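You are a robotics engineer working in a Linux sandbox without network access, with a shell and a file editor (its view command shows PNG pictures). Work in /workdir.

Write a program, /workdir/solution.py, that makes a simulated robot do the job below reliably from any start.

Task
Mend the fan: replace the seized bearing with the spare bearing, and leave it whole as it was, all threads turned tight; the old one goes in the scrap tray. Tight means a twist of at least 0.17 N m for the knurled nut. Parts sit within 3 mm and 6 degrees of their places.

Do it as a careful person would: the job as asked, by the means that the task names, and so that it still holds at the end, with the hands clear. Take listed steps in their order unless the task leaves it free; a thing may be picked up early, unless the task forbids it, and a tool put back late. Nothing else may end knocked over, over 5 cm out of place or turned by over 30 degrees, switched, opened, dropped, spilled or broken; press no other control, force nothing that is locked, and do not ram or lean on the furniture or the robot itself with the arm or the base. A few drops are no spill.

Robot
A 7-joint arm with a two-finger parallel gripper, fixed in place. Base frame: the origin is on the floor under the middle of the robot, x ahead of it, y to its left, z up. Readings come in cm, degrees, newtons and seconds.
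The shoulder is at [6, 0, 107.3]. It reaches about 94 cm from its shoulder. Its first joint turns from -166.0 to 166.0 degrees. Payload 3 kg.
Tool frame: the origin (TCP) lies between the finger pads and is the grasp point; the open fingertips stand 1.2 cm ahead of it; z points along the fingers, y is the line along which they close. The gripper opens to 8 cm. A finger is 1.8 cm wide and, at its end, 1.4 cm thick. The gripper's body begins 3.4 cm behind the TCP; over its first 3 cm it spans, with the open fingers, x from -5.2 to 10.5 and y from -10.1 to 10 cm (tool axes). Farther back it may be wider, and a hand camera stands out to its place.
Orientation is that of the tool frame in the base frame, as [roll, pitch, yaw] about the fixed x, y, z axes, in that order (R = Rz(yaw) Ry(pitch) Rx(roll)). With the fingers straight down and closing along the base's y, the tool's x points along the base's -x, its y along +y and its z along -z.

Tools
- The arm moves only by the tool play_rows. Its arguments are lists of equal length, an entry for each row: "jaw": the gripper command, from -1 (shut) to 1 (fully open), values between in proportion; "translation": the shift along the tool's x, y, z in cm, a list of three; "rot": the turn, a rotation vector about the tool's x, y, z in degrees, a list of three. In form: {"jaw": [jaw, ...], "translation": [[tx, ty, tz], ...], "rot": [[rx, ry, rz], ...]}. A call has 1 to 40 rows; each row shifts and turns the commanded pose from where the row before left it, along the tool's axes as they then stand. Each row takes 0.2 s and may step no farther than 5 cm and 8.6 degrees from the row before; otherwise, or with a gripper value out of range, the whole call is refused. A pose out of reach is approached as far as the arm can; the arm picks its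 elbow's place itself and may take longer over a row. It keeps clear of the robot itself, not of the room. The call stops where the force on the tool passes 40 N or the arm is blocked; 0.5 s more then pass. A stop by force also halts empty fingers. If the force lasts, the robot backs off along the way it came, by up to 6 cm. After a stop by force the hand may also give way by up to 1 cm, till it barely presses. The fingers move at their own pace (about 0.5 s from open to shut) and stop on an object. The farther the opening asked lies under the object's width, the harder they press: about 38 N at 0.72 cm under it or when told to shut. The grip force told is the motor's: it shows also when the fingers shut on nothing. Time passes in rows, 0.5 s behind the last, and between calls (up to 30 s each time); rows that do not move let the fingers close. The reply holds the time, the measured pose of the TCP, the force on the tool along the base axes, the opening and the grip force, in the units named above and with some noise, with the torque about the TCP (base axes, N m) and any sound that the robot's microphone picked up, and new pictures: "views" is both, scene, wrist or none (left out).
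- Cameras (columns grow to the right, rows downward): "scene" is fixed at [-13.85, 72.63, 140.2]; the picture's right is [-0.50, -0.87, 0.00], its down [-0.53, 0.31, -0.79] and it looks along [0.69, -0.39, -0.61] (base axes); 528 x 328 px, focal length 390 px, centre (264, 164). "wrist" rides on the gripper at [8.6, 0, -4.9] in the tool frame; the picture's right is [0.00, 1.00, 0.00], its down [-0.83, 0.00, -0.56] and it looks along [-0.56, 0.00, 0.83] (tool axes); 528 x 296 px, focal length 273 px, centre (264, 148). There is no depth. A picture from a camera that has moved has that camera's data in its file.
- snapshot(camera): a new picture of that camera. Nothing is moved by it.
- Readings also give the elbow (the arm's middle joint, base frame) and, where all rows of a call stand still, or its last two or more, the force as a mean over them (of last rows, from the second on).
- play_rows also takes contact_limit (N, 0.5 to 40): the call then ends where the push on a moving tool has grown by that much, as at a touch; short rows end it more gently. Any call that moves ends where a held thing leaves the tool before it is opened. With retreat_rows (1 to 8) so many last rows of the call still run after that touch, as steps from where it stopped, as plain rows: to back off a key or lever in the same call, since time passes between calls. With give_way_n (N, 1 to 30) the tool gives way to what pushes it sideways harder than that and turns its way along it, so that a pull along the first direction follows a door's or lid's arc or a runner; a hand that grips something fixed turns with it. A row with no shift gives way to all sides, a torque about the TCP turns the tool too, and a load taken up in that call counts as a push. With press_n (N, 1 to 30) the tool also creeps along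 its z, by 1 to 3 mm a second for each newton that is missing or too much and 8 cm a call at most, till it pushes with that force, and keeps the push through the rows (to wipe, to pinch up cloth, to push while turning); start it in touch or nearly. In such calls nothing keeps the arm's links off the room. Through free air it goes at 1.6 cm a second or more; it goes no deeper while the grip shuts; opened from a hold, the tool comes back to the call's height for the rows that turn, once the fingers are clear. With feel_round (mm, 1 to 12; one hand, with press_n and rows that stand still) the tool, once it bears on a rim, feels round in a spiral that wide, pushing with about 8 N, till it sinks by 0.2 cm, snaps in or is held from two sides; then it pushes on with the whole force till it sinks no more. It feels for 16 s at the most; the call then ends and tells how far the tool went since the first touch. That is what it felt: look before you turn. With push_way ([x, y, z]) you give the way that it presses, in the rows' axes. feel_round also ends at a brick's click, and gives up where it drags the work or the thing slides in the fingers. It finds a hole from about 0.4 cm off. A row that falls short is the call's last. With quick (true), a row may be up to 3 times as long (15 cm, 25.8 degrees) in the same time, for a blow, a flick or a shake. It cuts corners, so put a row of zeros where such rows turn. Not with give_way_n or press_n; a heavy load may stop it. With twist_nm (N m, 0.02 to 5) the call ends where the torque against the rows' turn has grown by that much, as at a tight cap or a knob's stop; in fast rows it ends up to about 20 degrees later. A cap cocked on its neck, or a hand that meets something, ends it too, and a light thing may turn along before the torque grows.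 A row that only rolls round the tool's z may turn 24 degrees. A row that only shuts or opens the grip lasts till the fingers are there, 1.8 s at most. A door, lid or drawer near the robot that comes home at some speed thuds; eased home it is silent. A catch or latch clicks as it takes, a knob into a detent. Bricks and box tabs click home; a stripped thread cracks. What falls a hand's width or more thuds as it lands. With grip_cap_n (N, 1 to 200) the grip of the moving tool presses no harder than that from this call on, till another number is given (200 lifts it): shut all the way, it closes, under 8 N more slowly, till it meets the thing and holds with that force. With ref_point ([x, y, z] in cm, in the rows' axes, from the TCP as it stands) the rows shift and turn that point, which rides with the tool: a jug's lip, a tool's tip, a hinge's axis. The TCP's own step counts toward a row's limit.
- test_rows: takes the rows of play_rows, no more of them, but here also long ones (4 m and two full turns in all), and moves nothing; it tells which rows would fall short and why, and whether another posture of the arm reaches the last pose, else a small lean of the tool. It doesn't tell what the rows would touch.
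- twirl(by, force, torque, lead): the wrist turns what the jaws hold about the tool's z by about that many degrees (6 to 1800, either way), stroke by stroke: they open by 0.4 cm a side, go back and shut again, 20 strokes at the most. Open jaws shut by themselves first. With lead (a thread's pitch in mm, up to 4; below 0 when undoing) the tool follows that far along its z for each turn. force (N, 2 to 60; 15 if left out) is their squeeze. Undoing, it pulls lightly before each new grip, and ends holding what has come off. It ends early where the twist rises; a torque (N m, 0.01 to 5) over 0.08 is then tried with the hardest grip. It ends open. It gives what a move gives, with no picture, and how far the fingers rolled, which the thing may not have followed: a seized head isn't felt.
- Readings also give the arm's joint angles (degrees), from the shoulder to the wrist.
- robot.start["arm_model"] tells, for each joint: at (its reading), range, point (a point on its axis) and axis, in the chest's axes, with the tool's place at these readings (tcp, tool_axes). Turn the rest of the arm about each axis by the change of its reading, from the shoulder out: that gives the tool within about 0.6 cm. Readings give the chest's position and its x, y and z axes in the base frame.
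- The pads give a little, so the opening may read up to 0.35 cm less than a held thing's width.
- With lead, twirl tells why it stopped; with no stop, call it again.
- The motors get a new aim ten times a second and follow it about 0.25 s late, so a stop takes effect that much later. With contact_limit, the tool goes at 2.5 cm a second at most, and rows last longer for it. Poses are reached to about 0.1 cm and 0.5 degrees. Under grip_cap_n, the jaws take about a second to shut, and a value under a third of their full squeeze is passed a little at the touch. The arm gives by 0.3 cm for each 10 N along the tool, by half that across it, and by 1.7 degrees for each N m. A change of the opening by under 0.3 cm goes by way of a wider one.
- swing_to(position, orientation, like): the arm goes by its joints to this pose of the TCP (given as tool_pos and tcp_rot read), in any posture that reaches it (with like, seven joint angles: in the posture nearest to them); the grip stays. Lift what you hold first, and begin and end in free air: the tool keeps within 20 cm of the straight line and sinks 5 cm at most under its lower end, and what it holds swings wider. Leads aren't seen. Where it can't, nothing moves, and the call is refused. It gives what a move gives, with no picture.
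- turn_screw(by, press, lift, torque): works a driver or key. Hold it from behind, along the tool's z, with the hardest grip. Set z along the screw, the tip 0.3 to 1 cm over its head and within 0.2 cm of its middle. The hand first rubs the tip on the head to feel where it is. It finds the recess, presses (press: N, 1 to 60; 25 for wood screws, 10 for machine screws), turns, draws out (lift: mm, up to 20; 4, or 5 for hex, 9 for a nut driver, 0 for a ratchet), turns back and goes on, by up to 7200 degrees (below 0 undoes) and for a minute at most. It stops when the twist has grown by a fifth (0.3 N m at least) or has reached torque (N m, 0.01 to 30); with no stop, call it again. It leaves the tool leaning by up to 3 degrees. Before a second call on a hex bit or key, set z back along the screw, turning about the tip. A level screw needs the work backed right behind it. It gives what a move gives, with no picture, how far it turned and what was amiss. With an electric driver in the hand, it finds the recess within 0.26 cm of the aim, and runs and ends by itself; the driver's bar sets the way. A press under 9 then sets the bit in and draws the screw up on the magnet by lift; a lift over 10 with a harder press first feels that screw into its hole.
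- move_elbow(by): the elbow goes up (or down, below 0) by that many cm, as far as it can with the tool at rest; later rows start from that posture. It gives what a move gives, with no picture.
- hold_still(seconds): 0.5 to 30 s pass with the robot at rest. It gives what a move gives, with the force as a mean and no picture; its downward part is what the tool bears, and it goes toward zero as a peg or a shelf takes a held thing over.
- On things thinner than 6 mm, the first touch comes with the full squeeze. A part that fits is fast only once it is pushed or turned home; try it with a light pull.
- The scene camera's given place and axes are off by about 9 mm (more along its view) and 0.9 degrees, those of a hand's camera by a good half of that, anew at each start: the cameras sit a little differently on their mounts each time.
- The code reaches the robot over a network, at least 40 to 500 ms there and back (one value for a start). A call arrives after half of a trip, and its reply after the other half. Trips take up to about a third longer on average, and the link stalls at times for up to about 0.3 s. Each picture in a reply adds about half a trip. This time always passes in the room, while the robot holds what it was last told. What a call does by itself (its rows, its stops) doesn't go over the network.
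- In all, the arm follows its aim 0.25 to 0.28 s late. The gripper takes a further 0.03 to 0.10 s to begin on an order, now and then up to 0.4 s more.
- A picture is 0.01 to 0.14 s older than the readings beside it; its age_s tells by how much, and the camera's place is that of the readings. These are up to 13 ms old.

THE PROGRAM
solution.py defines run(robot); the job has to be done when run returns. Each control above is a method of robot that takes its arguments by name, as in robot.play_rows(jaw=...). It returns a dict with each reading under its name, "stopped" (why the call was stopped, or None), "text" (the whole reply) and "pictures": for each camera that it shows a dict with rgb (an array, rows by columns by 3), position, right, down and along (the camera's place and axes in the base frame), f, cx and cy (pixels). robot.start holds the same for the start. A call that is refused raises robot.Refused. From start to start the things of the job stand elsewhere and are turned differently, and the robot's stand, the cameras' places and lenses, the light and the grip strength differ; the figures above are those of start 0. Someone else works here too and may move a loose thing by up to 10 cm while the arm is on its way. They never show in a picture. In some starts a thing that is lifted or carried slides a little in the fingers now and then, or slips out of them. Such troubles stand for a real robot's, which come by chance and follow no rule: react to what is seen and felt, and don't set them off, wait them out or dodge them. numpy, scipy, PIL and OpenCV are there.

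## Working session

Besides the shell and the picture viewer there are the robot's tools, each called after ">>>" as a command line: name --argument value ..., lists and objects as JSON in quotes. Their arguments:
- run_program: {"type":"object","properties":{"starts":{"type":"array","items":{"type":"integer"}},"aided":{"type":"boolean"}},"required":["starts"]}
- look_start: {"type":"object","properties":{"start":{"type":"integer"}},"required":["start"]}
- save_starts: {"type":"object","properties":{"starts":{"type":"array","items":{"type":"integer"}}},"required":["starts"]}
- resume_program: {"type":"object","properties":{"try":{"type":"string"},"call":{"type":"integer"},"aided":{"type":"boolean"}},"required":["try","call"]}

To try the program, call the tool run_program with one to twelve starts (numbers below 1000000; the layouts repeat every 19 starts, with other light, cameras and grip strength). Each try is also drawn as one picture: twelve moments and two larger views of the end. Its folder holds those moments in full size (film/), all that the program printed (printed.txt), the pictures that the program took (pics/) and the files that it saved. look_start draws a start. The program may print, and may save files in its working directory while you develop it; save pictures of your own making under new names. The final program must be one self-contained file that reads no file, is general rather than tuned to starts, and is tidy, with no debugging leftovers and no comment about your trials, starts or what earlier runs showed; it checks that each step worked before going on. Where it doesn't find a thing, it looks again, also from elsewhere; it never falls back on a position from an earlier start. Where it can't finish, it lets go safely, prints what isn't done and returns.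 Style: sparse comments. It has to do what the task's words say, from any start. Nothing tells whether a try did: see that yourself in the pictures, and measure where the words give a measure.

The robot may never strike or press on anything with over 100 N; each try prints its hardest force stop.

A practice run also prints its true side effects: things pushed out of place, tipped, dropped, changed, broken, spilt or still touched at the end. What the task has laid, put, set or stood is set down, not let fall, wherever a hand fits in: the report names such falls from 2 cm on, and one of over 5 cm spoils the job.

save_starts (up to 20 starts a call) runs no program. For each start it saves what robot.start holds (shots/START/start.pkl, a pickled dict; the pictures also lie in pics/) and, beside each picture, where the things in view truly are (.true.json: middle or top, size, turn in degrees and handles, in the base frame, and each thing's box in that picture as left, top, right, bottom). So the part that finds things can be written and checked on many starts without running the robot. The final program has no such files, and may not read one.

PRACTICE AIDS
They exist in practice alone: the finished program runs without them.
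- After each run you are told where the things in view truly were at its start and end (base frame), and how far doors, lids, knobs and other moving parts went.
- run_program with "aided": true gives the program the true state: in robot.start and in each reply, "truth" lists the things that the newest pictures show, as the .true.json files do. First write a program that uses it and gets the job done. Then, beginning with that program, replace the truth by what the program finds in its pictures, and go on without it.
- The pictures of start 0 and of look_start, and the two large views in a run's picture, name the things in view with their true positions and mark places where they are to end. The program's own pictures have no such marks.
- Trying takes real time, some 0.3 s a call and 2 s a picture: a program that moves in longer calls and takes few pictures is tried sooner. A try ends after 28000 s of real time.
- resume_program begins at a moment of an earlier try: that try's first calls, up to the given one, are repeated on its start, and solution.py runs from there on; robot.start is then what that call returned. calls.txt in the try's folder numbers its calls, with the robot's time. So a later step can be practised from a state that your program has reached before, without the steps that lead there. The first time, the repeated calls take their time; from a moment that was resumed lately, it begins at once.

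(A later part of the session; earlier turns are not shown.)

```bash
cd /workdir && sed -n 841,1300p clean.py
```

```text
    """Ways of handling the parts: travel, grip, set down, thread on, turn."""

    SQUEEZE = 30.0

    def __init__(self, robot):
        self.robot = robot
        self.arm = Arm(robot)
        self.impeller, self.shield = Part('impeller'), Part('end shield')
        self.nuts = [Part('nut', 1), Part('nut', -1)]
        self.old, self.spare = Part('seized bearing'), Part('spare bearing')
        self.spare.place = 'lost'
        self.bench = Bench([self.impeller, self.shield, *self.nuts, self.old, self.spare])

    @property
    def held(self):
        return next((part for part in self.bench.parts if part.place == 'hand'), None)

    def held_pose(self, part):
        return Pose(self.arm.p + self.arm.R @ part.in_hand.p, self.arm.R @ part.in_hand.R)

    def take(self, part):
        """Note the part as held; the fingers have centred it between them."""
        R = self.arm.R
        part.place, part.in_hand = 'hand', Pose((part.pose.p - self.arm.p) @ R * (1, 0, 1), R.T @ part.pose.R)
        part.held_at = self.arm.width

    def check_hold(self):
        part = self.held
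        if part and self.arm.width < part.held_at - 0.6:
            part.place, part.pose = 'lost', self.held_pose(part)
            raise Trouble(f'the {part.kind} slipped out of the fingers')

    def go(self, p, yaw=None, pitch=0.0, **options):
        arrived = self.arm.move(p, yaw, pitch, **options)
        self.check_hold()
        if not arrived and (self.arm.stopped or np.linalg.norm(self.arm.p - p) > 1.0):
            raise Trouble(f'the arm did not get there ({self.arm.stopped or "out of reach"})')

    def rise(self, height, step=2.0):
        if self.arm.p[2] < self.bench.table + height - 0.3:
            self.go(at_height(self.arm.p, self.bench.table + height), step=step)

    def clear_height(self, stations):
        """The least height over the table at which the hand can pass the stations (x, y, yaw, pitch)."""
        bench, held = self.bench, self.held
        path = np.concatenate([np.linspace(a, b, int(max(apart(a, b) / 1.5, abs(b[2] - a[2]) / 8.0)) + 2)
                               for a, b in zip(stations, stations[1:])])
        height = 4.5 + (held.hang if held else 1.5)
        for x, y, yaw, pitch in path:
            while height < 40.0 and bench.room(np.array([x, y, bench.table + height]), yaw, pitch, self.arm.width, held, False) < 1.3:
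                height += 0.5
        return height

    def travel(self, p, yaw, pitch=0.0, **options):
        """Up, across and down, keeping off the things on the table and the robot's own body."""
        arm, bench = self.arm, self.bench
        goal = np.array([p[0], p[1], arm.unwrapped(p, yaw), pitch])
        if apart(arm.p, p) > 1.0 or np.abs(goal[2:] - arm.angles[:2]).sum() > 5.0:
            if arm.contorted and not self.held:
                self.rise(26.0)
                arm.straighten()
            start = np.array([*arm.p[:2], *arm.angles[:2]])
            stations = [start, bench.off_walls(start), bench.off_walls(goal), goal]
            middle = np.mean(stations[1:3], 0)
            if apart(middle, SHOULDER) < min(36.0, apart(p, SHOULDER) - 2.0, apart(arm.p, SHOULDER) - 2.0):
                stations.insert(2, np.array([*(SHOULDER + 38.0 * heading(azimuth(middle)))[:2], *middle[2:]]))
            height = self.clear_height(stations)
            self.rise(height)
            for station in stations[1:-1]:
                if apart(station, start) > 0.1 and apart(station, goal) > 0.1:
                    self.go(at_height(station, max(arm.p[2], p[2])), *station[2:], step=3.0)
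            if p[2] < bench.table + height - 0.3:
                self.go(at_height(p, bench.table + height), yaw, pitch, step=3.0)
        self.go(p, yaw, pitch, step=3.0 if apart(arm.p, p) > 1.0 else 1.5, **options)

    def best_yaw(self, p, part, choices=None, pitch=0.0):
        """A yaw with room for the hand at p and the least twist of the wrist, and that room."""
        arm = self.arm
        choices = azimuth(p) + 180.0 + np.arange(-90.0, 181.0, 10.0) if choices is None else choices
        rated = [(min(self.bench.room(p, yaw, pitch, part.opening, part), 3.0), -abs(arm.twist(p, yaw) - 10.0), yaw)
                 for yaw in choices if arm.allows(p, yaw)]
        room, _, yaw = max(rated, key=lambda r: r[0] + r[1] / 150.0, default=(-1.0, 0.0, 0.0))
        return yaw, room

    def lower(self, z, beyond=0.6, limit=2.5):
        """Down to a touch that is due at the height z; False if there was none."""
        arm = self.arm
        touched = arm.p[2] > z + 1.2 and not arm.shift((z + 1.0 - arm.p[2]) * UP, step=0.4, contact_limit=4.0)
        touched = touched or not arm.shift((z - beyond - arm.p[2]) * UP, step=0.1, contact_limit=limit)
        self.check_hold()
        return touched

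    def reach_for(self, p):
        """Down round a part with open fingers."""
        arm = self.arm
        arm.settle(at_height(p, arm.p[2]), within=0.08, height=0.5)
        for z, step in ((p[2] + 1.6, 0.5), (p[2] + 0.1, 0.15)):
            if arm.p[2] > z + 0.05 and not arm.shift((z - arm.p[2]) * UP, step=step, contact_limit=3.5):
                if arm.p[2] > p[2] + 0.3:
                    raise Trouble('the fingers met something on the way down')
                arm.shift(0.1 * UP)
                p = at_height(p, max(arm.p[2], p[2]))
        arm.settle(p, within=0.04, height=0.06)

    def close_on(self, part, force=SQUEEZE, play=0.25):
        width = self.arm.grip(0.0, force, rest=3)
        if abs(width - part.width) > play:
            self.arm.grip(min(8.0, max(part.opening, width + 1.0)), rest=2)
            raise Trouble(f'the fingers closed to {width:.1f} cm, not on the {part.kind}')

    def let_go(self, part, place):
        if part.place == 'hand':
            part.pose = self.held_pose(part)
        self.arm.grip(part.opening, rest=2)
        part.place = place

    def pulls(self, by=0.15):
        """Whether what the fingers hold stays fast under a light pull."""
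        arm = self.arm
        arm.shift(np.zeros(3), rest=2)
        before, z = arm.force[2], arm.p[2]
        for lift in (1, 2, 3):
            arm.shift(by * UP, rest=3)
            fast = arm.force[2] < min(before, 0.0) - 2.0
            if fast or arm.p[2] > z + 1.4 * by + 0.05:
                break
        arm.shift(-lift * by * UP, step=by)
        return fast

    def press(self, force):
        """Push down in small steps till the force is there, then ease off."""
        arm = self.arm
        for _ in range(30):
            arm.shift(-np.clip((force - arm.force[2]) / 60.0, 0.06, 0.2) * UP, rest=3)
            if arm.force[2] > force:
                break
        for _ in range(8):
            if arm.force[2] < 1.5:
                break
            arm.shift(min(arm.force[2] / 35.0, 0.3) * UP, rest=3)

    def thread_on(self, part, pin_top, entry):
        """Lower the held part over its pin till it is on by entry, feeling round if it bears on the pin's end."""
        arm, bench = self.arm, self.bench
        rim = at_height(bench.seat_of(part), bench.table + pin_top) - arm.R @ part.in_hand.p
        aim, depth = rim + 0.35 * UP, rim[2] - entry
        offsets = square_grid((0.0, 0.0), 0.48, 0.04)
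        odds = np.exp(-np.sum(offsets ** 2, -1) / 0.03) + 0.02
        if arm.p[2] > rim[2] + 1.2:
            arm.settle(at_height(aim, arm.p[2]), within=0.1, height=0.5)
            arm.shift((rim[2] + 0.9 - arm.p[2]) * UP, step=0.4, contact_limit=4.0)
        for _ in range(25):
            self.check_hold()
            arm.settle(aim + at_height(offsets[peaks(ndimage.gaussian_filter(odds, 1.0), 1, 3)[0]], 0.0), within=0.035, height=0.15)
            for touches in range(5):
                free = arm.shift((depth - 0.15 - arm.p[2]) * UP, step=0.08, contact_limit=2.5)
                self.check_hold()
                if free or arm.p[2] < depth:
                    return
                if arm.p[2] > rim[2] - 0.08:
                    odds *= 1.0 - 0.7 * np.exp(-np.sum((offsets - (arm.p - aim)[:2]) ** 2, -1) / 0.01)
                    if touches:
                        break
                arm.shift(np.zeros(3), rest=3)
                push = arm.force * (1, 1, 0)
                arm.shift(0.06 * push / max(np.linalg.norm(push), 1.0))
            arm.shift((aim[2] - arm.p[2]) * UP, step=0.3)
        raise Trouble(f'the {part.kind} would not go on')

    def strokes(self, nut, count, way, pace=22.5, climb=0.025, **options):
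        """Quarter turns of a nut (way 1 tightens), with a new grip before each; False at a stop."""
        arm = self.arm
        back, ahead = 4, int(round(90.0 / pace))
        start = wrap(self.bench.motor.turn - arm.angles[0], 180.0)
        shifts, turns, openings = [], [], []
        for _ in range(count):
            again = -45.0 * way - start
            if abs(again) > 2.0 or arm.opening > 0.0:
                turns += [0.0] + [again / back] * back + [0.0, 0.0]
                openings += [nut.opening] * (1 + back) + [0.0, 0.0]
                shifts += [0.0] * (back + 3)
            turns += [90.0 * way / ahead] * ahead
            openings += [0.0] * ahead
            shifts += [climb * way / ahead] * ahead
            start = 45.0 * way
        shifts, load = np.outer(shifts, UP), np.hypot(*arm.force[:2])
        if load > 6.0 and openings[0] > 0.0:  # ease a sideways load on the motor
            shifts[0] += min(0.015 * (load - 6.0), 0.1) * heading(bearing_of(arm.force)) @ arm.R
        arm.play(shifts, np.outer(turns, UP), openings, **options)
        if arm.width < nut.width - 0.4:
            nut.place, nut.pose = 'loose', Pose(self.bench.seat_of(nut))
            raise Trouble('the nut is not between the fingers')
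        return not arm.stopped


class Looks(Hands):
    """Finding the things with the cameras."""

    SURE = 0.4  # score from which a fit counts

    def __init__(self, robot):
        super().__init__(robot)
        self.mount = Mount()
        self.overview = [View(robot.start, self.mount)]

    def snap(self):
        self.arm.shift(np.zeros(3), views='wrist')
        self.check_hold()
        return View(self.arm.reply, self.mount)

    def glance(self, p, twist):
        """A picture from high above everything, from as near to p as the arm gets."""
        if self.arm.move(p, azimuth(p) + 180.0 + twist, rest=1, views='wrist'):
            return View(self.arm.reply, self.mount)
        if self.arm.stopped:
            raise Trouble(f'the arm did not get there ({self.arm.stopped})')
        return self.snap()

    def pan(self, p, twists):
        backward = self.arm.twist(self.arm.p, self.arm.angles[0]) > np.mean(twists)
        return [self.glance(p, twist) for twist in sorted(twists, reverse=bool(backward))]

    def look(self, over, height, yaw):
        bench = self.bench
        p = self.within_reach(at_height(over, bench.table + height), 32.0, 90.0)
        while reach_left(p, attitude(yaw)) < 0.0:
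            p = p - heading(azimuth(p))
        if bench.room(at_height(p, bench.table + 40.0), yaw, 0.0, self.arm.opening, self.held) < 0.2:
            p = bench.off_walls(p)
        while bench.room(p, yaw, 0.0, self.arm.opening, self.held, False) < 1.5:
            p = p + UP
        self.travel(p, yaw, rest=1, views='wrist')
        return View(self.arm.reply, self.mount)

    def looks(self, stations):
        """Pictures from those of the stations (place, height, yaw) that are in reach."""
        views = []
        for station in stations:
            try:
                views.append(self.look(*station))
            except Trouble:
                if self.arm.stopped:
                    raise
        return views

    @staticmethod
    def within_reach(p, near=38.0, far=72.0):
        return at_height(SHOULDER, p[2]) + np.clip(apart(p, SHOULDER), near, far) * heading(azimuth(p))

    def spot_impeller(self, views):
        guesses = [pose for z in np.arange(69.0, 103.0, 3.0)
                   for pose in likely_poses(IMPELLER, views, np.array([40.0, 0.0, z]), 75.0, 0.6, 3)]
        for guess in sorted(guesses, key=lambda pose: -pose.score)[:20]:
            pose = fit(IMPELLER, views, guess, (1.5, 1.5, 2.0, 0, 0, 4), (8, 5, 3, 2))
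            if pose.score > self.SURE:
                return pose
        return None

    def survey(self):
        arm, bench, views = self.arm, self.bench, self.overview
        shift = 7.0 * (len(views) // 5 % 3)
        top = SHOULDER + np.clip(apart(arm.p, SHOULDER), 36.0, 50.0) * heading(np.clip(azimuth(arm.p), -80.0, 80.0)) + 13.0 * UP
        views.append(self.glance(top, np.clip(arm.twist(arm.p, arm.angles[0]), -80.0, 80.0)))
        views += self.pan(top, np.arange(-80.0, 81.0, 40.0) + shift)
        with suppress(Trouble):
            self.mount.calibrate(views[-20:])
        fan = self.spot_impeller(views[-7:])
        fan = fan or self.spot_impeller([RoomView(self.robot.snapshot(camera='scene')['pictures']['scene'])])
        if not fan:
            self.glance(self.within_reach(top + 6.0 * UP, 42.0, 42.0), 0.0)
            raise Trouble('the fan is not to be seen')
        station = self.within_reach(at_height(fan.p - 10.0 * heading(azimuth(fan.p)), fan.p[2] + 34.0), 38.0, 52.0)
        views += self.pan(station, np.arange(-80.0, 81.0, 40.0) + shift)
        with suppress(Trouble):
            self.mount.calibrate(views[-20:])
        fan = fit(IMPELLER, views[-5:], fan, (1.5, 1.5, 2.0, 0, 0, 4), (8, 5, 3, 2))
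        fan = fan if fan.score > self.SURE else self.spot_impeller(views[-5:])
        if not fan:
            raise Trouble('lost sight of the fan')
        for twist in sorted((-70.0, 0.0, 70.0), reverse=bool(arm.twist(arm.p, arm.angles[0]) > 0)):
            views.append(self.glance(fan.p + 19.5 * UP + 4.0 * heading(azimuth(fan.p) + 180.0 + twist), twist))
        points = self.mount.calibrate(views[-20:])
        fan = fit(IMPELLER, views[-8:], fan, (1.0, 1.0, 1.0, 0, 0, 4))
        if fan.score < self.SURE:
            raise Trouble('lost sight of the fan')
        bench.table = fan.p[2] - self.impeller.seat
        bench.motor, self.impeller.pose, self.impeller.home_turn = Pose(at_height(fan.p, bench.table)), fan, fan.turn
        bench.board = Board.among(points, bench.table, views[-15:])
        self.find_tray(views[-15:], bench.motor.p, 65.0)
        hidden = bench.screens() + [post(bench.motor.p, 9.3, 0.3), post(bench.tray.p, 8.2, 2.5)]
        bench.edges = table_edges(views[-15:], bench.motor.p, bench.footprints(), hidden)
        guesses = self.candidates(self.spare, views[-15:], bench.motor.p, 60.0)
        self.spare.pose = best(fit(SPARE_BEARING, views[-15:], guess, (0.7, 0.7, 0, 0, 0, 0), (4, 2), bench.screens())
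                               for guess in guesses)
        if self.spare.pose.score > 0.3:
            self.spare.place = 'table'
        else:
            self.spare.pose = bench.motor
            self.search(self.spare)

    def find_tray(self, views, centre, half):
        hidden = self.bench.screens() + self.cargo()
        rated = [(guess.score, fit(TRAY, views, guess, (1.0, 1.0, 0, 0, 0, 4), hidden=hidden))
                 for guess in likely_poses(TRAY, views, centre, half, 0.5, 3, hidden)]
        _, tray = max(rated, key=lambda r: r[0] * r[1].score, default=(0.0, best([])))
        if tray.score < self.SURE:
            raise Trouble('the scrap tray is not to be seen')
        self.bench.tray = tray

    def see_tray(self):
        tray = self.bench.tray.p
        yaw = bearing_of(self.bench.motor.p - tray)
        with suppress(Trouble):
            return self.find_tray([self.look(tray + 10.0 * heading(yaw), 15.0, yaw)], tray, 5.0)
        self.find_tray([self.look(tray, 28.0, azimuth(tray) + 180.0 + twist) for twist in (60.0, -30.0)], tray, 14.0)

    def cargo(self):
        """The held part as a solid that hides what lies behind it."""
        if not self.held:
            return []
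        pose = self.held_pose(self.held)
        return [post(np.zeros(3), self.held.radius + 0.2, self.held.height) @ pose.R.T + pose.p]

    def place_motor(self, views):
        """Fit the motor where it stood, or else wherever it now stands near there."""
        bench, impeller = self.bench, self.impeller
        slack, hidden = (0.5, 0.5, 0, 0, 0, 3), self.cargo()
        shape, old = (IMPELLER, impeller.pose) if impeller.on_fan else (bench.assembly(), bench.motor)
        pose = fit(shape, views, old, slack, hidden=hidden) if old.score else old
        if pose.score < self.SURE:
            pose = best([pose] + [fit(shape, views, Pose(guess.p, guess.turn + flip), slack, hidden=hidden)
                                  for guess in likely_poses(shape, views, old.p, 12.0, 0.3, 3, hidden) for flip in (0, 180)])
        if pose.score < 0.35:
            return False
        if impeller.on_fan:
            impeller.pose = Pose(pose.p, old.turn + wrap(pose.turn - old.turn, IMPELLER.period), pose.score)
            pose = Pose(at_height(pose.p, bench.table), bench.motor.R, bench.motor.score)
        elif not old.score:
            impeller.home_turn -= pose.turn
        bench.motor = pose
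        return True

    def motor_views(self, yaw, part=None, more=0.0):
        """Two looks at the motor; the hand ends at the given yaw, above the shaft or the part's stud."""
        bench = self.bench
        height = 19.0 + 3.5 * (self.impeller.on_fan or part is self.impeller) + more
        first = self.look(bench.motor.p, height, yaw + (70.0 if self.arm.twist(bench.motor.p, yaw) < 40.0 else -70.0))
        if part and part.side:
            return [first, self.look(bench.seat_of(part), height - 3.5, yaw)]
        return [first, self.look(bench.motor.p, height, yaw)]

    def see_motor(self, yaw, part=None):
        for more in (0.0, 10.0):
            views = self.motor_views(yaw, part, more)
            if self.place_motor(views):
                return views
        raise Trouble('the motor is not to be made out')

    def see_on_fan(self, part, yaw):
        """How far over its seat the part sits."""
        lift = self.lift_of(part, self.see_motor(yaw, part))
        if lift is None:
            part.place, part.pose = 'lost', part.pose or Pose(self.bench.seat_of(part))
            raise Trouble(f'the {part.kind} is not on the fan')
        return lift

    def lift_of(self, part, views):
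        """How far over its seat the part sits on its pin; None if it is not there."""
        bench = self.bench
        seat, period = bench.seat_of(part), part.shape.period
        play = 0.03 if part.place == 'fan' else 0.15
        known = part.pose.turn if part.pose else bench.motor.turn
        turns = known + (np.arange(-period / 2, period / 2, 6.0) if part.place == 'lost' and period else np.zeros(1))
        shaft = [] if part is self.impeller else [post(bench.motor.p + 7.0 * UP, 0.55, 5.6)]
        poses = [fit(part.shape, views, Pose(seat + lift * UP, way), (play, play, 0.3, 0, 0, 3), (4, 2), shaft)
                 for lift in np.arange(0.0, 1.7, 0.4) for way in turns]
        pose = best(pose for pose in poses if pose.p[2] > seat[2] - 0.25)
        if pose.score < 0.37:
            return None
        part.pose = pose
        return pose.p[2] - seat[2]

    def candidates(self, part, views, centre, half):
        bench = self.bench
        if part.tint:
            found = tinted_places(part.tint, views, centre, half, 8, bench.screens())
        else:
            found = likely_poses(part.shape, views, centre, half, 0.4, 5, bench.screens())
        others = [other.pose.p for other in bench.parts if other is not part and other.place in ('table', 'tray')]
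        return [pose for pose in found if bench.margin(pose.p) > -1.0 and apart(pose.p, bench.motor.p) > 4.8
                and all(apart(pose.p, p) > 1.5 for p in others)][:4]

    def look_closer(self, part, guess):
        """The pose of the part at a likely place, from two sides."""
        bench, p = self.bench, guess.p
        if apart(p, SHOULDER) < 32.0:
            outward = azimuth(p) - 60.0
        elif apart(p, SHOULDER) > 72.0 or apart(p, bench.off_walls(p)) > 0.1:
            outward = azimuth(p) + 180.0
        else:
            outward = bearing_of(p - bench.motor.p)
        yaws = [yaw for yaw in outward + np.array([-40, 40, 0, -80, 80, -120, 120]) if self.arm.allows(p, yaw)]
        views = self.looks((p + 2.0 * heading(yaw), 13.0 + part.radius, yaw) for yaw in yaws[:2])
        guesses = self.candidates(part, views, p, 3.0)[:1]
        if part.tint and guesses:
            return best(fit(part.shape, views, pose, (0.5, 0.5, 0.15, 0, 0, 15 * (0 < pose.tilt < 179)), (10, 5, 3, 2), bench.screens())
                        for pose in part.resting_poses(guesses[0].p))
        pose = best(fit(part.shape, views, guess, (1.0, 1.0, 0.5, 5, 5, 5), (8, 5, 3, 2), bench.screens()) for guess in guesses)
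        flips = np.round(wrap(part.pose.turn - pose.turn) / (part.shape.period or 360.0)) * part.shape.period
        return Pose(pose.p, pose.R @ turn('z', flips), pose.score)

    def search(self, part):
        """Look for a part round where it was last, then ever more widely."""
        bench = self.bench
        last = at_height(part.pose.p, bench.table)
        aside = 22.0 * heading(azimuth(last) + 90.0)
        if part.in_hand and apart(last, bench.motor.p) < 9.0:
            views = self.motor_views(azimuth(last) + 180.0, part)
            if part.tint:
                self.place_motor(views)
            if self.lift_of(part, views) is not None:
                part.place = 'loose'
                return
        tried = []
        for centre, height, half in ((last, 28.0, 20.0), (last, 42.0, 45.0), (last + aside, 36.0, 35.0), (last - aside, 36.0, 35.0)):
            station = bench.off_walls(self.within_reach(centre))
            if bench.margin(station) < 5.0 and apart(centre, last) > 1.0:
                continue
            twists = sorted((-85.0, 35.0, 155.0), reverse=bool(self.arm.twist(self.arm.p, self.arm.angles[0]) > 35.0))
            views = self.looks((station, height, azimuth(station) + 180.0 + twist) for twist in twists)
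            pose = best([])
            for guess in self.candidates(part, views, centre, half):
                if pose.score < 0.45 and all(apart(guess.p, p) > 1.5 for p in tried) and apart(guess.p, SHOULDER) < 90.0:
                    tried.append(guess.p)
                    pose = best([pose, self.look_closer(part, guess)])
            if pose.score > 0.3 and apart(pose.p, bench.motor.p) > 5.0:
                part.place, part.pose = 'table', pose
                return
        raise Trouble(f'the {part.kind} is not to be found')

    def see_part(self, part, yaw):
        """A look from just over a part on the table; False if it is not where it was."""
        view = self.look(part.pose.p, part.hang + 7.0 + 4.0 * (part.radius > 5.0), yaw)
        pose = fit(part.shape, [view], part.pose, (0.6, 0.6, 0, 0, 0, 4 * bool(part.shape.period)), (10, 5, 3, 2))
        if pose.score < self.SURE:
            part.place = 'lost'
            return False
        part.pose = pose
        return True

    def see_held(self, part, view, slack, shifts):
        """Fit the held part afresh, from its noted place in the hand shifted in the given ways."""
        noted, R = self.held_pose(part), self.arm.R
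        pose = best(fit(part.shape, [view], Pose(noted.p + R @ shift, noted.R), slack, (6, 3, 2), frame=R) for shift in shifts)
        if pose.score > 0.3:
            part.in_hand = Pose((pose.p - self.arm.p) @ R, R.T @ pose.R)
        return pose.score > 0.3

    def in_tray(self, p):
        tray = self.bench.tray
```

```bash
cd /workdir && sed -n 1301,1720p clean.py
```

```text
        return bool(np.all(np.abs((p - tray.p) @ tray.R)[:2] < (4.4, 5.9)))


class Job(Looks):
    """The steps of the repair; each may be called again after trouble."""

    LEAN = (-28.0, 48.0)  # pitches at which the hand clears the table
    TIGHT = 0.21  # N m: the twist asked, plus the noise of its reading

    def steps(self):
        first, second = self.nuts
        return [('find the fan, the spare bearing and the tray', self.survey),
                ('take off the impeller', self.remove_impeller),
                ('take off the first nut', lambda: self.take_off(first, self.undo_nut)),
                ('take off the second nut', lambda: self.take_off(second, self.undo_nut)),
                ('take off the end shield', lambda: self.take_off(self.shield, self.lift_shield)),
                ('put the seized bearing in the scrap tray', self.scrap_bearing),
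                ('fit the spare bearing', self.fit_spare),
                ('fit the end shield', self.fit_shield),
                ('screw on the first nut', lambda: self.fit_nut(first)),
                ('screw on the second nut', lambda: self.fit_nut(second)),
                ('fit the impeller', self.fit_impeller),
                ('clear the hand', self.withdraw)]

    def across_studs(self):
        motor = self.bench.motor
        return min((motor.turn + 90.0, motor.turn - 90.0), key=lambda yaw: abs(self.arm.twist(motor.p, yaw) - 20.0))

    def along_studs(self, nut):
        p, line = self.bench.seat_of(nut), self.bench.motor.turn
        return min((line, line + 180.0), key=lambda yaw: abs(self.arm.twist(p, yaw) - np.mean(Arm.TWIST)))

    def park(self, part):
        if not self.set_down(part):
            p = self.bench.off_walls(self.within_reach(at_height(self.arm.p, self.bench.table + 20.0), 48.0, 60.0))
            self.travel(p, azimuth(p) + 180.0)
            if not self.set_down(part):
                raise Trouble(f'found no place to set the {part.kind} down')

    def set_down(self, part):
        """Put the held part on a free place, as upright as the hand can turn it."""
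        arm, bench = self.arm, self.bench
        pitch, still_off = self.righting(part.in_hand.R[:, 2])
        R = attitude(0.0, pitch)
        shun = []
        for spot in bench.parking(part, arm.p)[:400]:
            p = spot + part.depth(R) * UP
            if any(apart(spot, other) < 3.0 + part.radius for other in shun):
                continue
            yaw, room = self.best_yaw(p, part, pitch=pitch)
            if room < 0.0 or self.bench.room(p + 2.5 * UP, yaw, pitch, part.opening, part) < 1.5:
                continue
            shun.append(spot)
            if len(shun) > 6:
                break
            if not arm.could([(at_height(arm.p, max(arm.p[2], p[2] + 6.0)), *arm.angles[:2]), (p + 6.0 * UP, yaw, pitch), (p, yaw, pitch)]):
                continue
            self.travel(p + 3.5 * UP, yaw, pitch)
            if self.lower(p[2]) and arm.p[2] < p[2] + 1.0:
                self.let_go(part, 'table' if still_off < 8.0 else 'lost')
                part.pose = Pose(at_height(part.pose.p, bench.table), part.pose.turn)
                self.go(arm.p + 5.0 * UP, step=1.0)
                return True
            self.go(arm.p + 3.0 * UP, step=1.0)
        return False

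    def righting(self, top):
        """The pitch that brings a direction in the tool frame nearest to upright, and the tilt that is left."""
        pitch = float(np.clip(np.degrees(np.arctan2(top[0], -top[2])), *self.LEAN))
        pitch = pitch if abs(pitch) > 3.0 else 0.0
        return pitch, np.degrees(np.arccos(np.clip(attitude(0.0, pitch)[2] @ top, -1.0, 1.0)))

    def leaning_place(self, part, yaw, pitch):
        """The TCP for a grip that puts the lowest corners of the pads on the part."""
        R = attitude(yaw, pitch)
        p = part.pose.p + part.waist * part.pose.R[:, 2] - R @ (np.clip(-pitch / 90.0, -0.4, 0.4), 0.0, 0.75)
        return at_height(p, max(p[2], self.bench.table + 0.2 - 1.2 * R[2, 2] + 0.7 * abs(R[2, 0])))

    def lean_in(self, part, grips, above):
        """Fingers round the part in the first of the grips (yaw, pitch) that the arm can take."""
        for yaw, pitch in grips[:12]:
            p = self.leaning_place(part, yaw, pitch)
            start = at_height(self.arm.p, max(self.arm.p[2], p[2] + above))
            if self.arm.could([(start, *self.arm.angles[:2]), (p + above * UP, yaw, pitch), (p, yaw, pitch)]):
                self.travel(p + above * UP, yaw, pitch)
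                return self.reach_for(p)
        part.place = part.place if part.on_fan else 'lost'
        raise Trouble(f'the hand cannot get at the {part.kind}')

    def move_to_the_open(self, part):
        """For a part that has tipped over, lies hard by something or far out."""
        arm, bench, top = self.arm, self.bench, part.pose.R[:, 2]
        rated = []
        for yaw, pitch in itertools.product(bearing_of(top) + np.arange(0.0, 360.0, 10.0), np.arange(-28.0, 49.0, 9.5)):
            p, R = self.leaning_place(part, yaw, pitch), attitude(yaw, pitch)
            room = bench.room(p, yaw, pitch, part.opening, part)
            if room > -0.5 and arm.allows(p, yaw) and reach_left(p, R) > 0.0:
                awkward = self.righting(top @ R)[1] / 8.0 + 20.0 * abs(top @ R[:, 1]) + abs(pitch - 10.0) / 40.0
                cramped = 9.0 * (room < 0.15) - 2.0 * min(room, 1.5) - 0.2 * min(reach_left(p, R), 3.0)
                rated.append((awkward + cramped, yaw, pitch))
        arm.grip(part.opening)
        self.lean_in(part, [grip for _, *grip in sorted(rated)], 5.0)
        self.close_on(part, play=0.7)
        self.take(part)
        self.go(arm.p + 2.5 * UP, step=0.6)
        self.park(part)

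    def fitting_yaw(self, part, turn_in_hand):
        """The hand's yaw that puts the part on as it was, or else in a way that looks the same."""
        motor, period = self.bench.motor, part.shape.period
        yaw = motor.turn + part.home_turn - turn_in_hand
        return next(yaw + k * period for k in (0, 1, -1, 2) if self.arm.allows(motor.p, yaw + k * period))

    def picking_yaws(self, part):
        """Yaws for picking a part up from which the wrist can fit it as it was."""
        if not part.shape.period:
            return None
        motor = self.bench.motor
        there = self.across_studs() + np.array([0.0, 180.0]) if part is self.shield else azimuth(motor.p) + np.arange(120.0, 301.0, 10.0)
        return [yaw + part.pose.turn - motor.turn - part.home_turn for yaw in there if self.arm.allows(motor.p, yaw, 5.0)]

    def pick_up(self, part):
        """Get a part from the table into the hand, unless it turns up on the fan or in the tray."""
        arm = self.arm
        if part.place == 'hand' and part is not self.old and part.in_hand.tilt < 172.0:
            self.park(part)
        for _ in range(12):
            if part.place == 'lost':
                self.search(part)
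            if part.place != 'table' or (part is self.old and self.in_tray(part.pose.p)):
                return
            p = part.pose.p + part.hang * UP
            yaw, room = self.best_yaw(p, part, self.picking_yaws(part))
            if room < 0.3:
                yaw, room = self.best_yaw(p, part)
            arm.grip(part.opening)
            if part.pose.tilt > 8.0 or room < 0.3 or reach_left(p, attitude(yaw)) < 0.0:
                self.move_to_the_open(part)
            elif self.see_part(part, yaw):
                self.reach_for(part.pose.p + part.hang * UP)
                self.close_on(part)
                self.take(part)
                spin = 3.0 * bool(part.shape.period)
                if not self.see_held(part, self.snap(), (0.4, 0.05, 0, 0, 0, spin), np.outer((0, -0.5, 0.5), (1, 0, 0))):
                    self.let_go(part, 'lost')
                    raise Trouble(f'the {part.kind} does not sit right in the fingers')
                return self.go(arm.p + 3.0 * UP, step=0.6)
        raise Trouble(f'could not pick the {part.kind} up')

    def take_off(self, part, free):
        if part.place == 'lost':
            self.search(part)
        if part.on_fan:
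            free(part)
        if part.place == 'hand':
            self.park(part)

    def remove_impeller(self):
        self.take_off(self.impeller, self.pull_impeller)
        self.see_motor(azimuth(self.bench.motor.p) + 180.0)

    def locate_on_fan(self, part, yaw):
        self.arm.grip(part.opening)
        lift = self.see_on_fan(part, yaw)
        lift = lift if part.place == 'loose' or lift > 0.25 else 0.0
        part.pose = Pose(self.bench.seat_of(part) + max(lift, 0.0) * UP, part.pose.R, part.pose.score)

    def grip_on_fan(self, part, yaw, force=Hands.SQUEEZE):
        self.locate_on_fan(part, yaw)
        self.reach_for(part.pose.p + part.hang * UP)
        self.close_on(part, force)

    def pull_off(self, part, pin_top, force):
        """Straight up till the part is off its seat and its pin."""
        arm = self.arm
        start = arm.p[2]
        self.take(part)
        for _ in range(3):
            free = arm.shift((start + 1.6 - arm.p[2]) * UP, step=0.1, contact_limit=force)
            self.check_hold()
            if free or arm.p[2] > start + 0.8:
                break
        else:
            arm.shift((start - arm.p[2]) * UP, step=0.2)
            self.let_go(part, 'loose')
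            raise Trouble(f'the {part.kind} would not come off')
        self.rise(pin_top + part.depth(arm.R) + 1.4, step=0.6)

    def pull_impeller(self, part):
        self.grip_on_fan(part, azimuth(self.bench.motor.p) + 180.0)
        self.pull_off(part, Bench.SHAFT_TOP, 22.0)

    def lift_shield(self, part):
        self.grip_on_fan(part, self.across_studs())
        self.pull_off(part, Bench.SHAFT_TOP, 15.0)

    def undo_nut(self, nut):
        arm, bench = self.arm, self.bench
        self.grip_on_fan(nut, self.along_studs(nut) - 45.0, force=42.0)
        seat = bench.seat_of(nut)
        done = int((nut.pose.p[2] - seat[2]) / 0.025)
        nut.place = 'loose'
        for force in (42.0, 200.0, 200.0):
            self.strokes(nut, 1, -1, pace=9.0, grip_cap_n=force)
            done += 1
            if abs(arm.reply['moment'][2]) < 0.1:
                break
        while done < 18:
            self.strokes(nut, 3, -1, grip_cap_n=25.0)
            done += 3
        for done in range(done, 45):
            self.strokes(nut, 1, -1, climb=0.025 * (done < 26), grip_cap_n=self.SQUEEZE)
            if not self.pulls():
                nut.pose = Pose(at_height(arm.p, seat[2] + 0.025 * np.clip(done + 1, 23, 27)))
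                return self.pull_off(nut, Bench.STUD_TOP, 6.0)
        raise Trouble('the nut does not come off')

    def grip_bearing(self, bearing):
        """Grip a bearing on the shaft, leaning so that the hand's body passes the shaft's end."""
        bench, pitch = self.bench, 42.0
        self.locate_on_fan(bearing, self.across_studs())
        rated = []
        for side, off in itertools.product((90.0, -90.0), (0, -15, 15, -30, 30, -45, 45)):
            yaw = bench.motor.turn + side + off
            p, R = self.leaning_place(bearing, yaw, pitch), attitude(yaw, pitch)
            room = min(bench.board.gap(hand_points(4.3) @ R.T + p).min(), 4.0) if bench.board else 4.0
            strain = max(abs(apart(p - 22.0 * R[:, 2], SHOULDER) - 52.0) - 10.0, 0.0)
            if self.arm.allows(p, yaw) and room > 1.0:
                rated.append((abs(off) / 15.0 - room + strain / 2.0, yaw, pitch))
        self.lean_in(bearing, [grip for _, *grip in sorted(rated)], 7.5)
        self.close_on(bearing, 40.0)

    def scrap_bearing(self):
        arm, bench, old = self.arm, self.bench, self.old
        self.pick_up(old)
        if old.on_fan:
            self.grip_bearing(old)
            self.pull_off(old, Bench.SHAFT_TOP, 22.0)
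        if old.place == 'hand':
            self.see_tray()
            yaw = min((bench.tray.turn, bench.tray.turn + 180.0), key=lambda yaw: abs(arm.twist(bench.tray.p, yaw) - 50.0))
            p = bench.tray.p + (0.4 + old.depth(arm.R)) * UP
            self.travel(p + 3.5 * UP, yaw)
            if not self.lower(p[2]) or arm.p[2] > p[2] + 1.0:
                raise Trouble('the seized bearing did not reach the bottom of the tray')
            self.let_go(old, 'lost')
            seen = best(tinted_places(old.tint, [self.look(arm.p, 12.0, yaw)], bench.tray.p, 5.0))
            if seen.score < 0.1 or not self.in_tray(seen.p):
                raise Trouble('the seized bearing is not in the tray')
            old.pose = seen
        old.place = 'tray'

    def bring(self, part, yaw, pin_top):
        """With the held part to over its pin, for a last look at both."""
        bench = self.bench
        view = self.look(bench.seat_of(part), pin_top + part.hang + (4.5 if part.tint else 2.5), yaw)
        spin = 3.0 * bool(part.shape.period)
        if not self.see_held(part, view, (0.03, 0.03, 0.4, 0, 0, spin), np.outer((0, 0.4, 0.8), UP)):
            raise Trouble(f'the {part.kind} has shifted in the fingers')
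        if part is not self.impeller:
            pose = fit(bench.assembly(), [view], bench.motor, (0.1, 0.1, 0, 0, 0, 0.7), (4, 3, 2), self.cargo())
            if pose.score < 0.33:
                raise Trouble('the motor is not where it was')
            bench.motor = pose

    def bring_turned(self, part):
        """Bring a part whose turn matters."""
        self.bring(part, self.fitting_yaw(part, self.held_pose(part).turn - self.arm.angles[0]), Bench.SHAFT_TOP)
        off = wrap(self.bench.motor.turn + part.home_turn - self.held_pose(part).turn, part.shape.period)
        if abs(off) > 0.5:
            self.go(self.arm.p, self.arm.angles[0] + off)

    def confirm_seated(self, part, yaw, fast):
        """Let go and look whether the part sits on its seat."""
        self.let_go(part, 'fan' if fast else 'loose')
        self.rise(Bench.SHAFT_TOP + 4.0, step=1.0)
        lift = self.see_on_fan(part, yaw)
        part.place = 'fan' if lift < (0.22 if fast else 0.03) else 'loose'
        if part.place == 'loose':
            raise Trouble(f'the {part.kind} is not home: it stands {lift:.2f} cm proud')

    def fit_spare(self):
        arm, bench, spare = self.arm, self.bench, self.spare
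        self.pick_up(spare)
        if spare.place == 'hand':
            arm.sounds.clear()
            self.bring(spare, self.across_studs(), Bench.SHAFT_TOP)
            self.thread_on(spare, Bench.SHAFT_TOP, 0.9)
            arm.shift((bench.table + 9.4 - arm.p[2]) * UP, step=0.25, contact_limit=6.0, give_way_n=2.0)
            self.check_hold()
            self.let_go(spare, 'loose')
            self.rise(Bench.SHAFT_TOP + 4.0)
        self.grip_bearing(spare)
        self.press(13.0)
        self.confirm_seated(spare, self.across_studs(), 'snap' in arm.sounds)

    def fit_shield(self):
        arm, bench, shield = self.arm, self.bench, self.shield
        self.pick_up(shield)
        if shield.on_fan:
            self.lift_shield(shield)
        self.bring_turned(shield)
        seated = bench.seat_of(shield) - arm.R @ shield.in_hand.p
        arm.settle(seated + 5.0 * UP, within=0.04, height=0.3)
        wiggles = iter((0.9, -1.8, 2.7, -3.6, 4.5, -5.4, 2.7))
        for touch in range(16):
            arm.shift((seated[2] - 0.1 - arm.p[2]) * UP, step=0.2, contact_limit=3.0, give_way_n=1.5)
            self.check_hold()
            if arm.p[2] < seated[2] + 0.1:
                break
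            if touch % 2 and arm.p[2] > seated[2] + 0.7:
                arm.shift(0.25 * UP)
                arm.play(np.zeros((2, 3)), np.outer((next(wiggles, 0.0), 0.0), UP), ref_point=[*shield.in_hand.p[:2].tolist(), 0.0])
        if arm.p[2] > seated[2] + 0.7:
            raise Trouble('the end shield would not go down')
        self.confirm_seated(shield, self.across_studs(), True)

    def fit_nut(self, nut):
        arm, bench = self.arm, self.bench
        self.pick_up(nut)
        if nut.place == 'hand':
            self.bring(nut, self.along_studs(nut) + 45.0, Bench.STUD_TOP)
            self.thread_on(nut, Bench.STUD_TOP, 0.27)
            self.lower(arm.p[2] - 0.2, beyond=0.3, limit=2.0)
            self.strokes(nut, 1, 1, pace=8.0, climb=0.05, ref_point=[*nut.in_hand.p[:2].tolist(), 0.0])
            self.let_go(nut, 'loose')
            arm.settle(bench.seat_of(nut) + (nut.hang + 0.6) * UP, within=0.04)
        else:
            self.grip_on_fan(nut, self.along_studs(nut) + 45.0)
        self.confirm_seated(nut, self.across_studs(), self.tighten(nut))

    def tighten(self, nut):
        """Run the nut down, then turn it till the pads slip; whether it bears the twist asked."""
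        arm = self.arm
        seated = self.bench.seat_of(nut) + nut.hang * UP
        for _ in range(14):
            if not self.strokes(nut, 3, 1, climb=0.025 * (arm.p[2] > seated[2] + 0.15), twist_nm=0.12, grip_cap_n=25.0):
                break
        else:
            raise Trouble('the nut does not run down its thread')
        for _ in range(3):
            for force in (42.0, 42.0, 200.0, 200.0):
                if arm.p[2] < seated[2] - 0.08:
                    arm.grip(nut.opening)
                    arm.settle(at_height(arm.p, seated[2] + 0.05), within=0.06)
                self.strokes(nut, 1, 1, pace=7.5, climb=0.0, grip_cap_n=force)
            if self.bears_twist(nut):
                return True
        raise Trouble('the nut does not get tight')

    def bears_twist(self, nut):
        """One more stroke in small steps, reading the twist as the knurls pass under the pads."""
        arm, count = self.arm, 0
        arm.play(np.zeros((7, 3)), np.outer((0, -22.5, -22.5, -22.5, -22.5, 0, 0), UP), [nut.opening] * 5 + [0.0] * 2)
        for _ in range(15):
            arm.play(np.zeros((1, 3)), [6.0 * UP])
            count += arm.reply['moment'][2] >= self.TIGHT
            if count == 2:
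                return True
        return False

    def fit_impeller(self):
        arm, bench, impeller = self.arm, self.bench, self.impeller
        self.pick_up(impeller)
        if impeller.on_fan:
            self.pull_impeller(impeller)
        arm.sounds.clear()
        self.bring_turned(impeller)
        self.thread_on(impeller, Bench.SHAFT_TOP, 0.9)
        self.lower((bench.seat_of(impeller) - arm.R @ impeller.in_hand.p)[2])
        self.press(13.0)
        self.confirm_seated(impeller, self.across_studs(), 'snap' in arm.sounds)

    def withdraw(self):
        self.arm.grip(8.0)
        self.rise(30.0)

    def recover(self):
        """After trouble: set down what is held, open the fingers and get clear."""
        arm = self.arm
        if not self.bench.motor:
            return
        with suppress(Trouble):
            self.check_hold()
        if self.held:
            with suppress(Trouble):
                self.go(arm.p + 1.0 * UP, step=0.3)
                self.park(self.held)
        if not self.held and arm.opening < 3.0:
            arm.grip(min(max(arm.width + 1.2, 3.5), 8.0), rest=2)
        self.rise(Bench.SHAFT_TOP + 5.0, step=1.0)

    def give_up(self):
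        """Put down what is still held, on whatever lies below, and get clear."""
        if self.held:
            self.lower(self.bench.table + self.held.hang)
            self.let_go(self.held, 'lost')
        if self.bench.motor:
            self.rise(Bench.SHAFT_TOP + 5.0, step=1.0)
            self.withdraw()


def run(robot):
    job = Job(robot)
    steps = job.steps()
    for index, (name, step) in enumerate(steps):
        for _ in range(6):
            try:
                step()
                break
            except (Trouble, robot.Refused) as trouble:
                print(f'Trying to {name}: {trouble}.')
                with suppress(Trouble, robot.Refused):
                    job.recover()
        else:
            with suppress(Trouble, robot.Refused):
                job.give_up()
            print('Not done: ' + '; '.join(name for name, _ in steps[index:]) + '.')
            return
    print('The fan is mended and the seized bearing lies in the scrap tray.')
```

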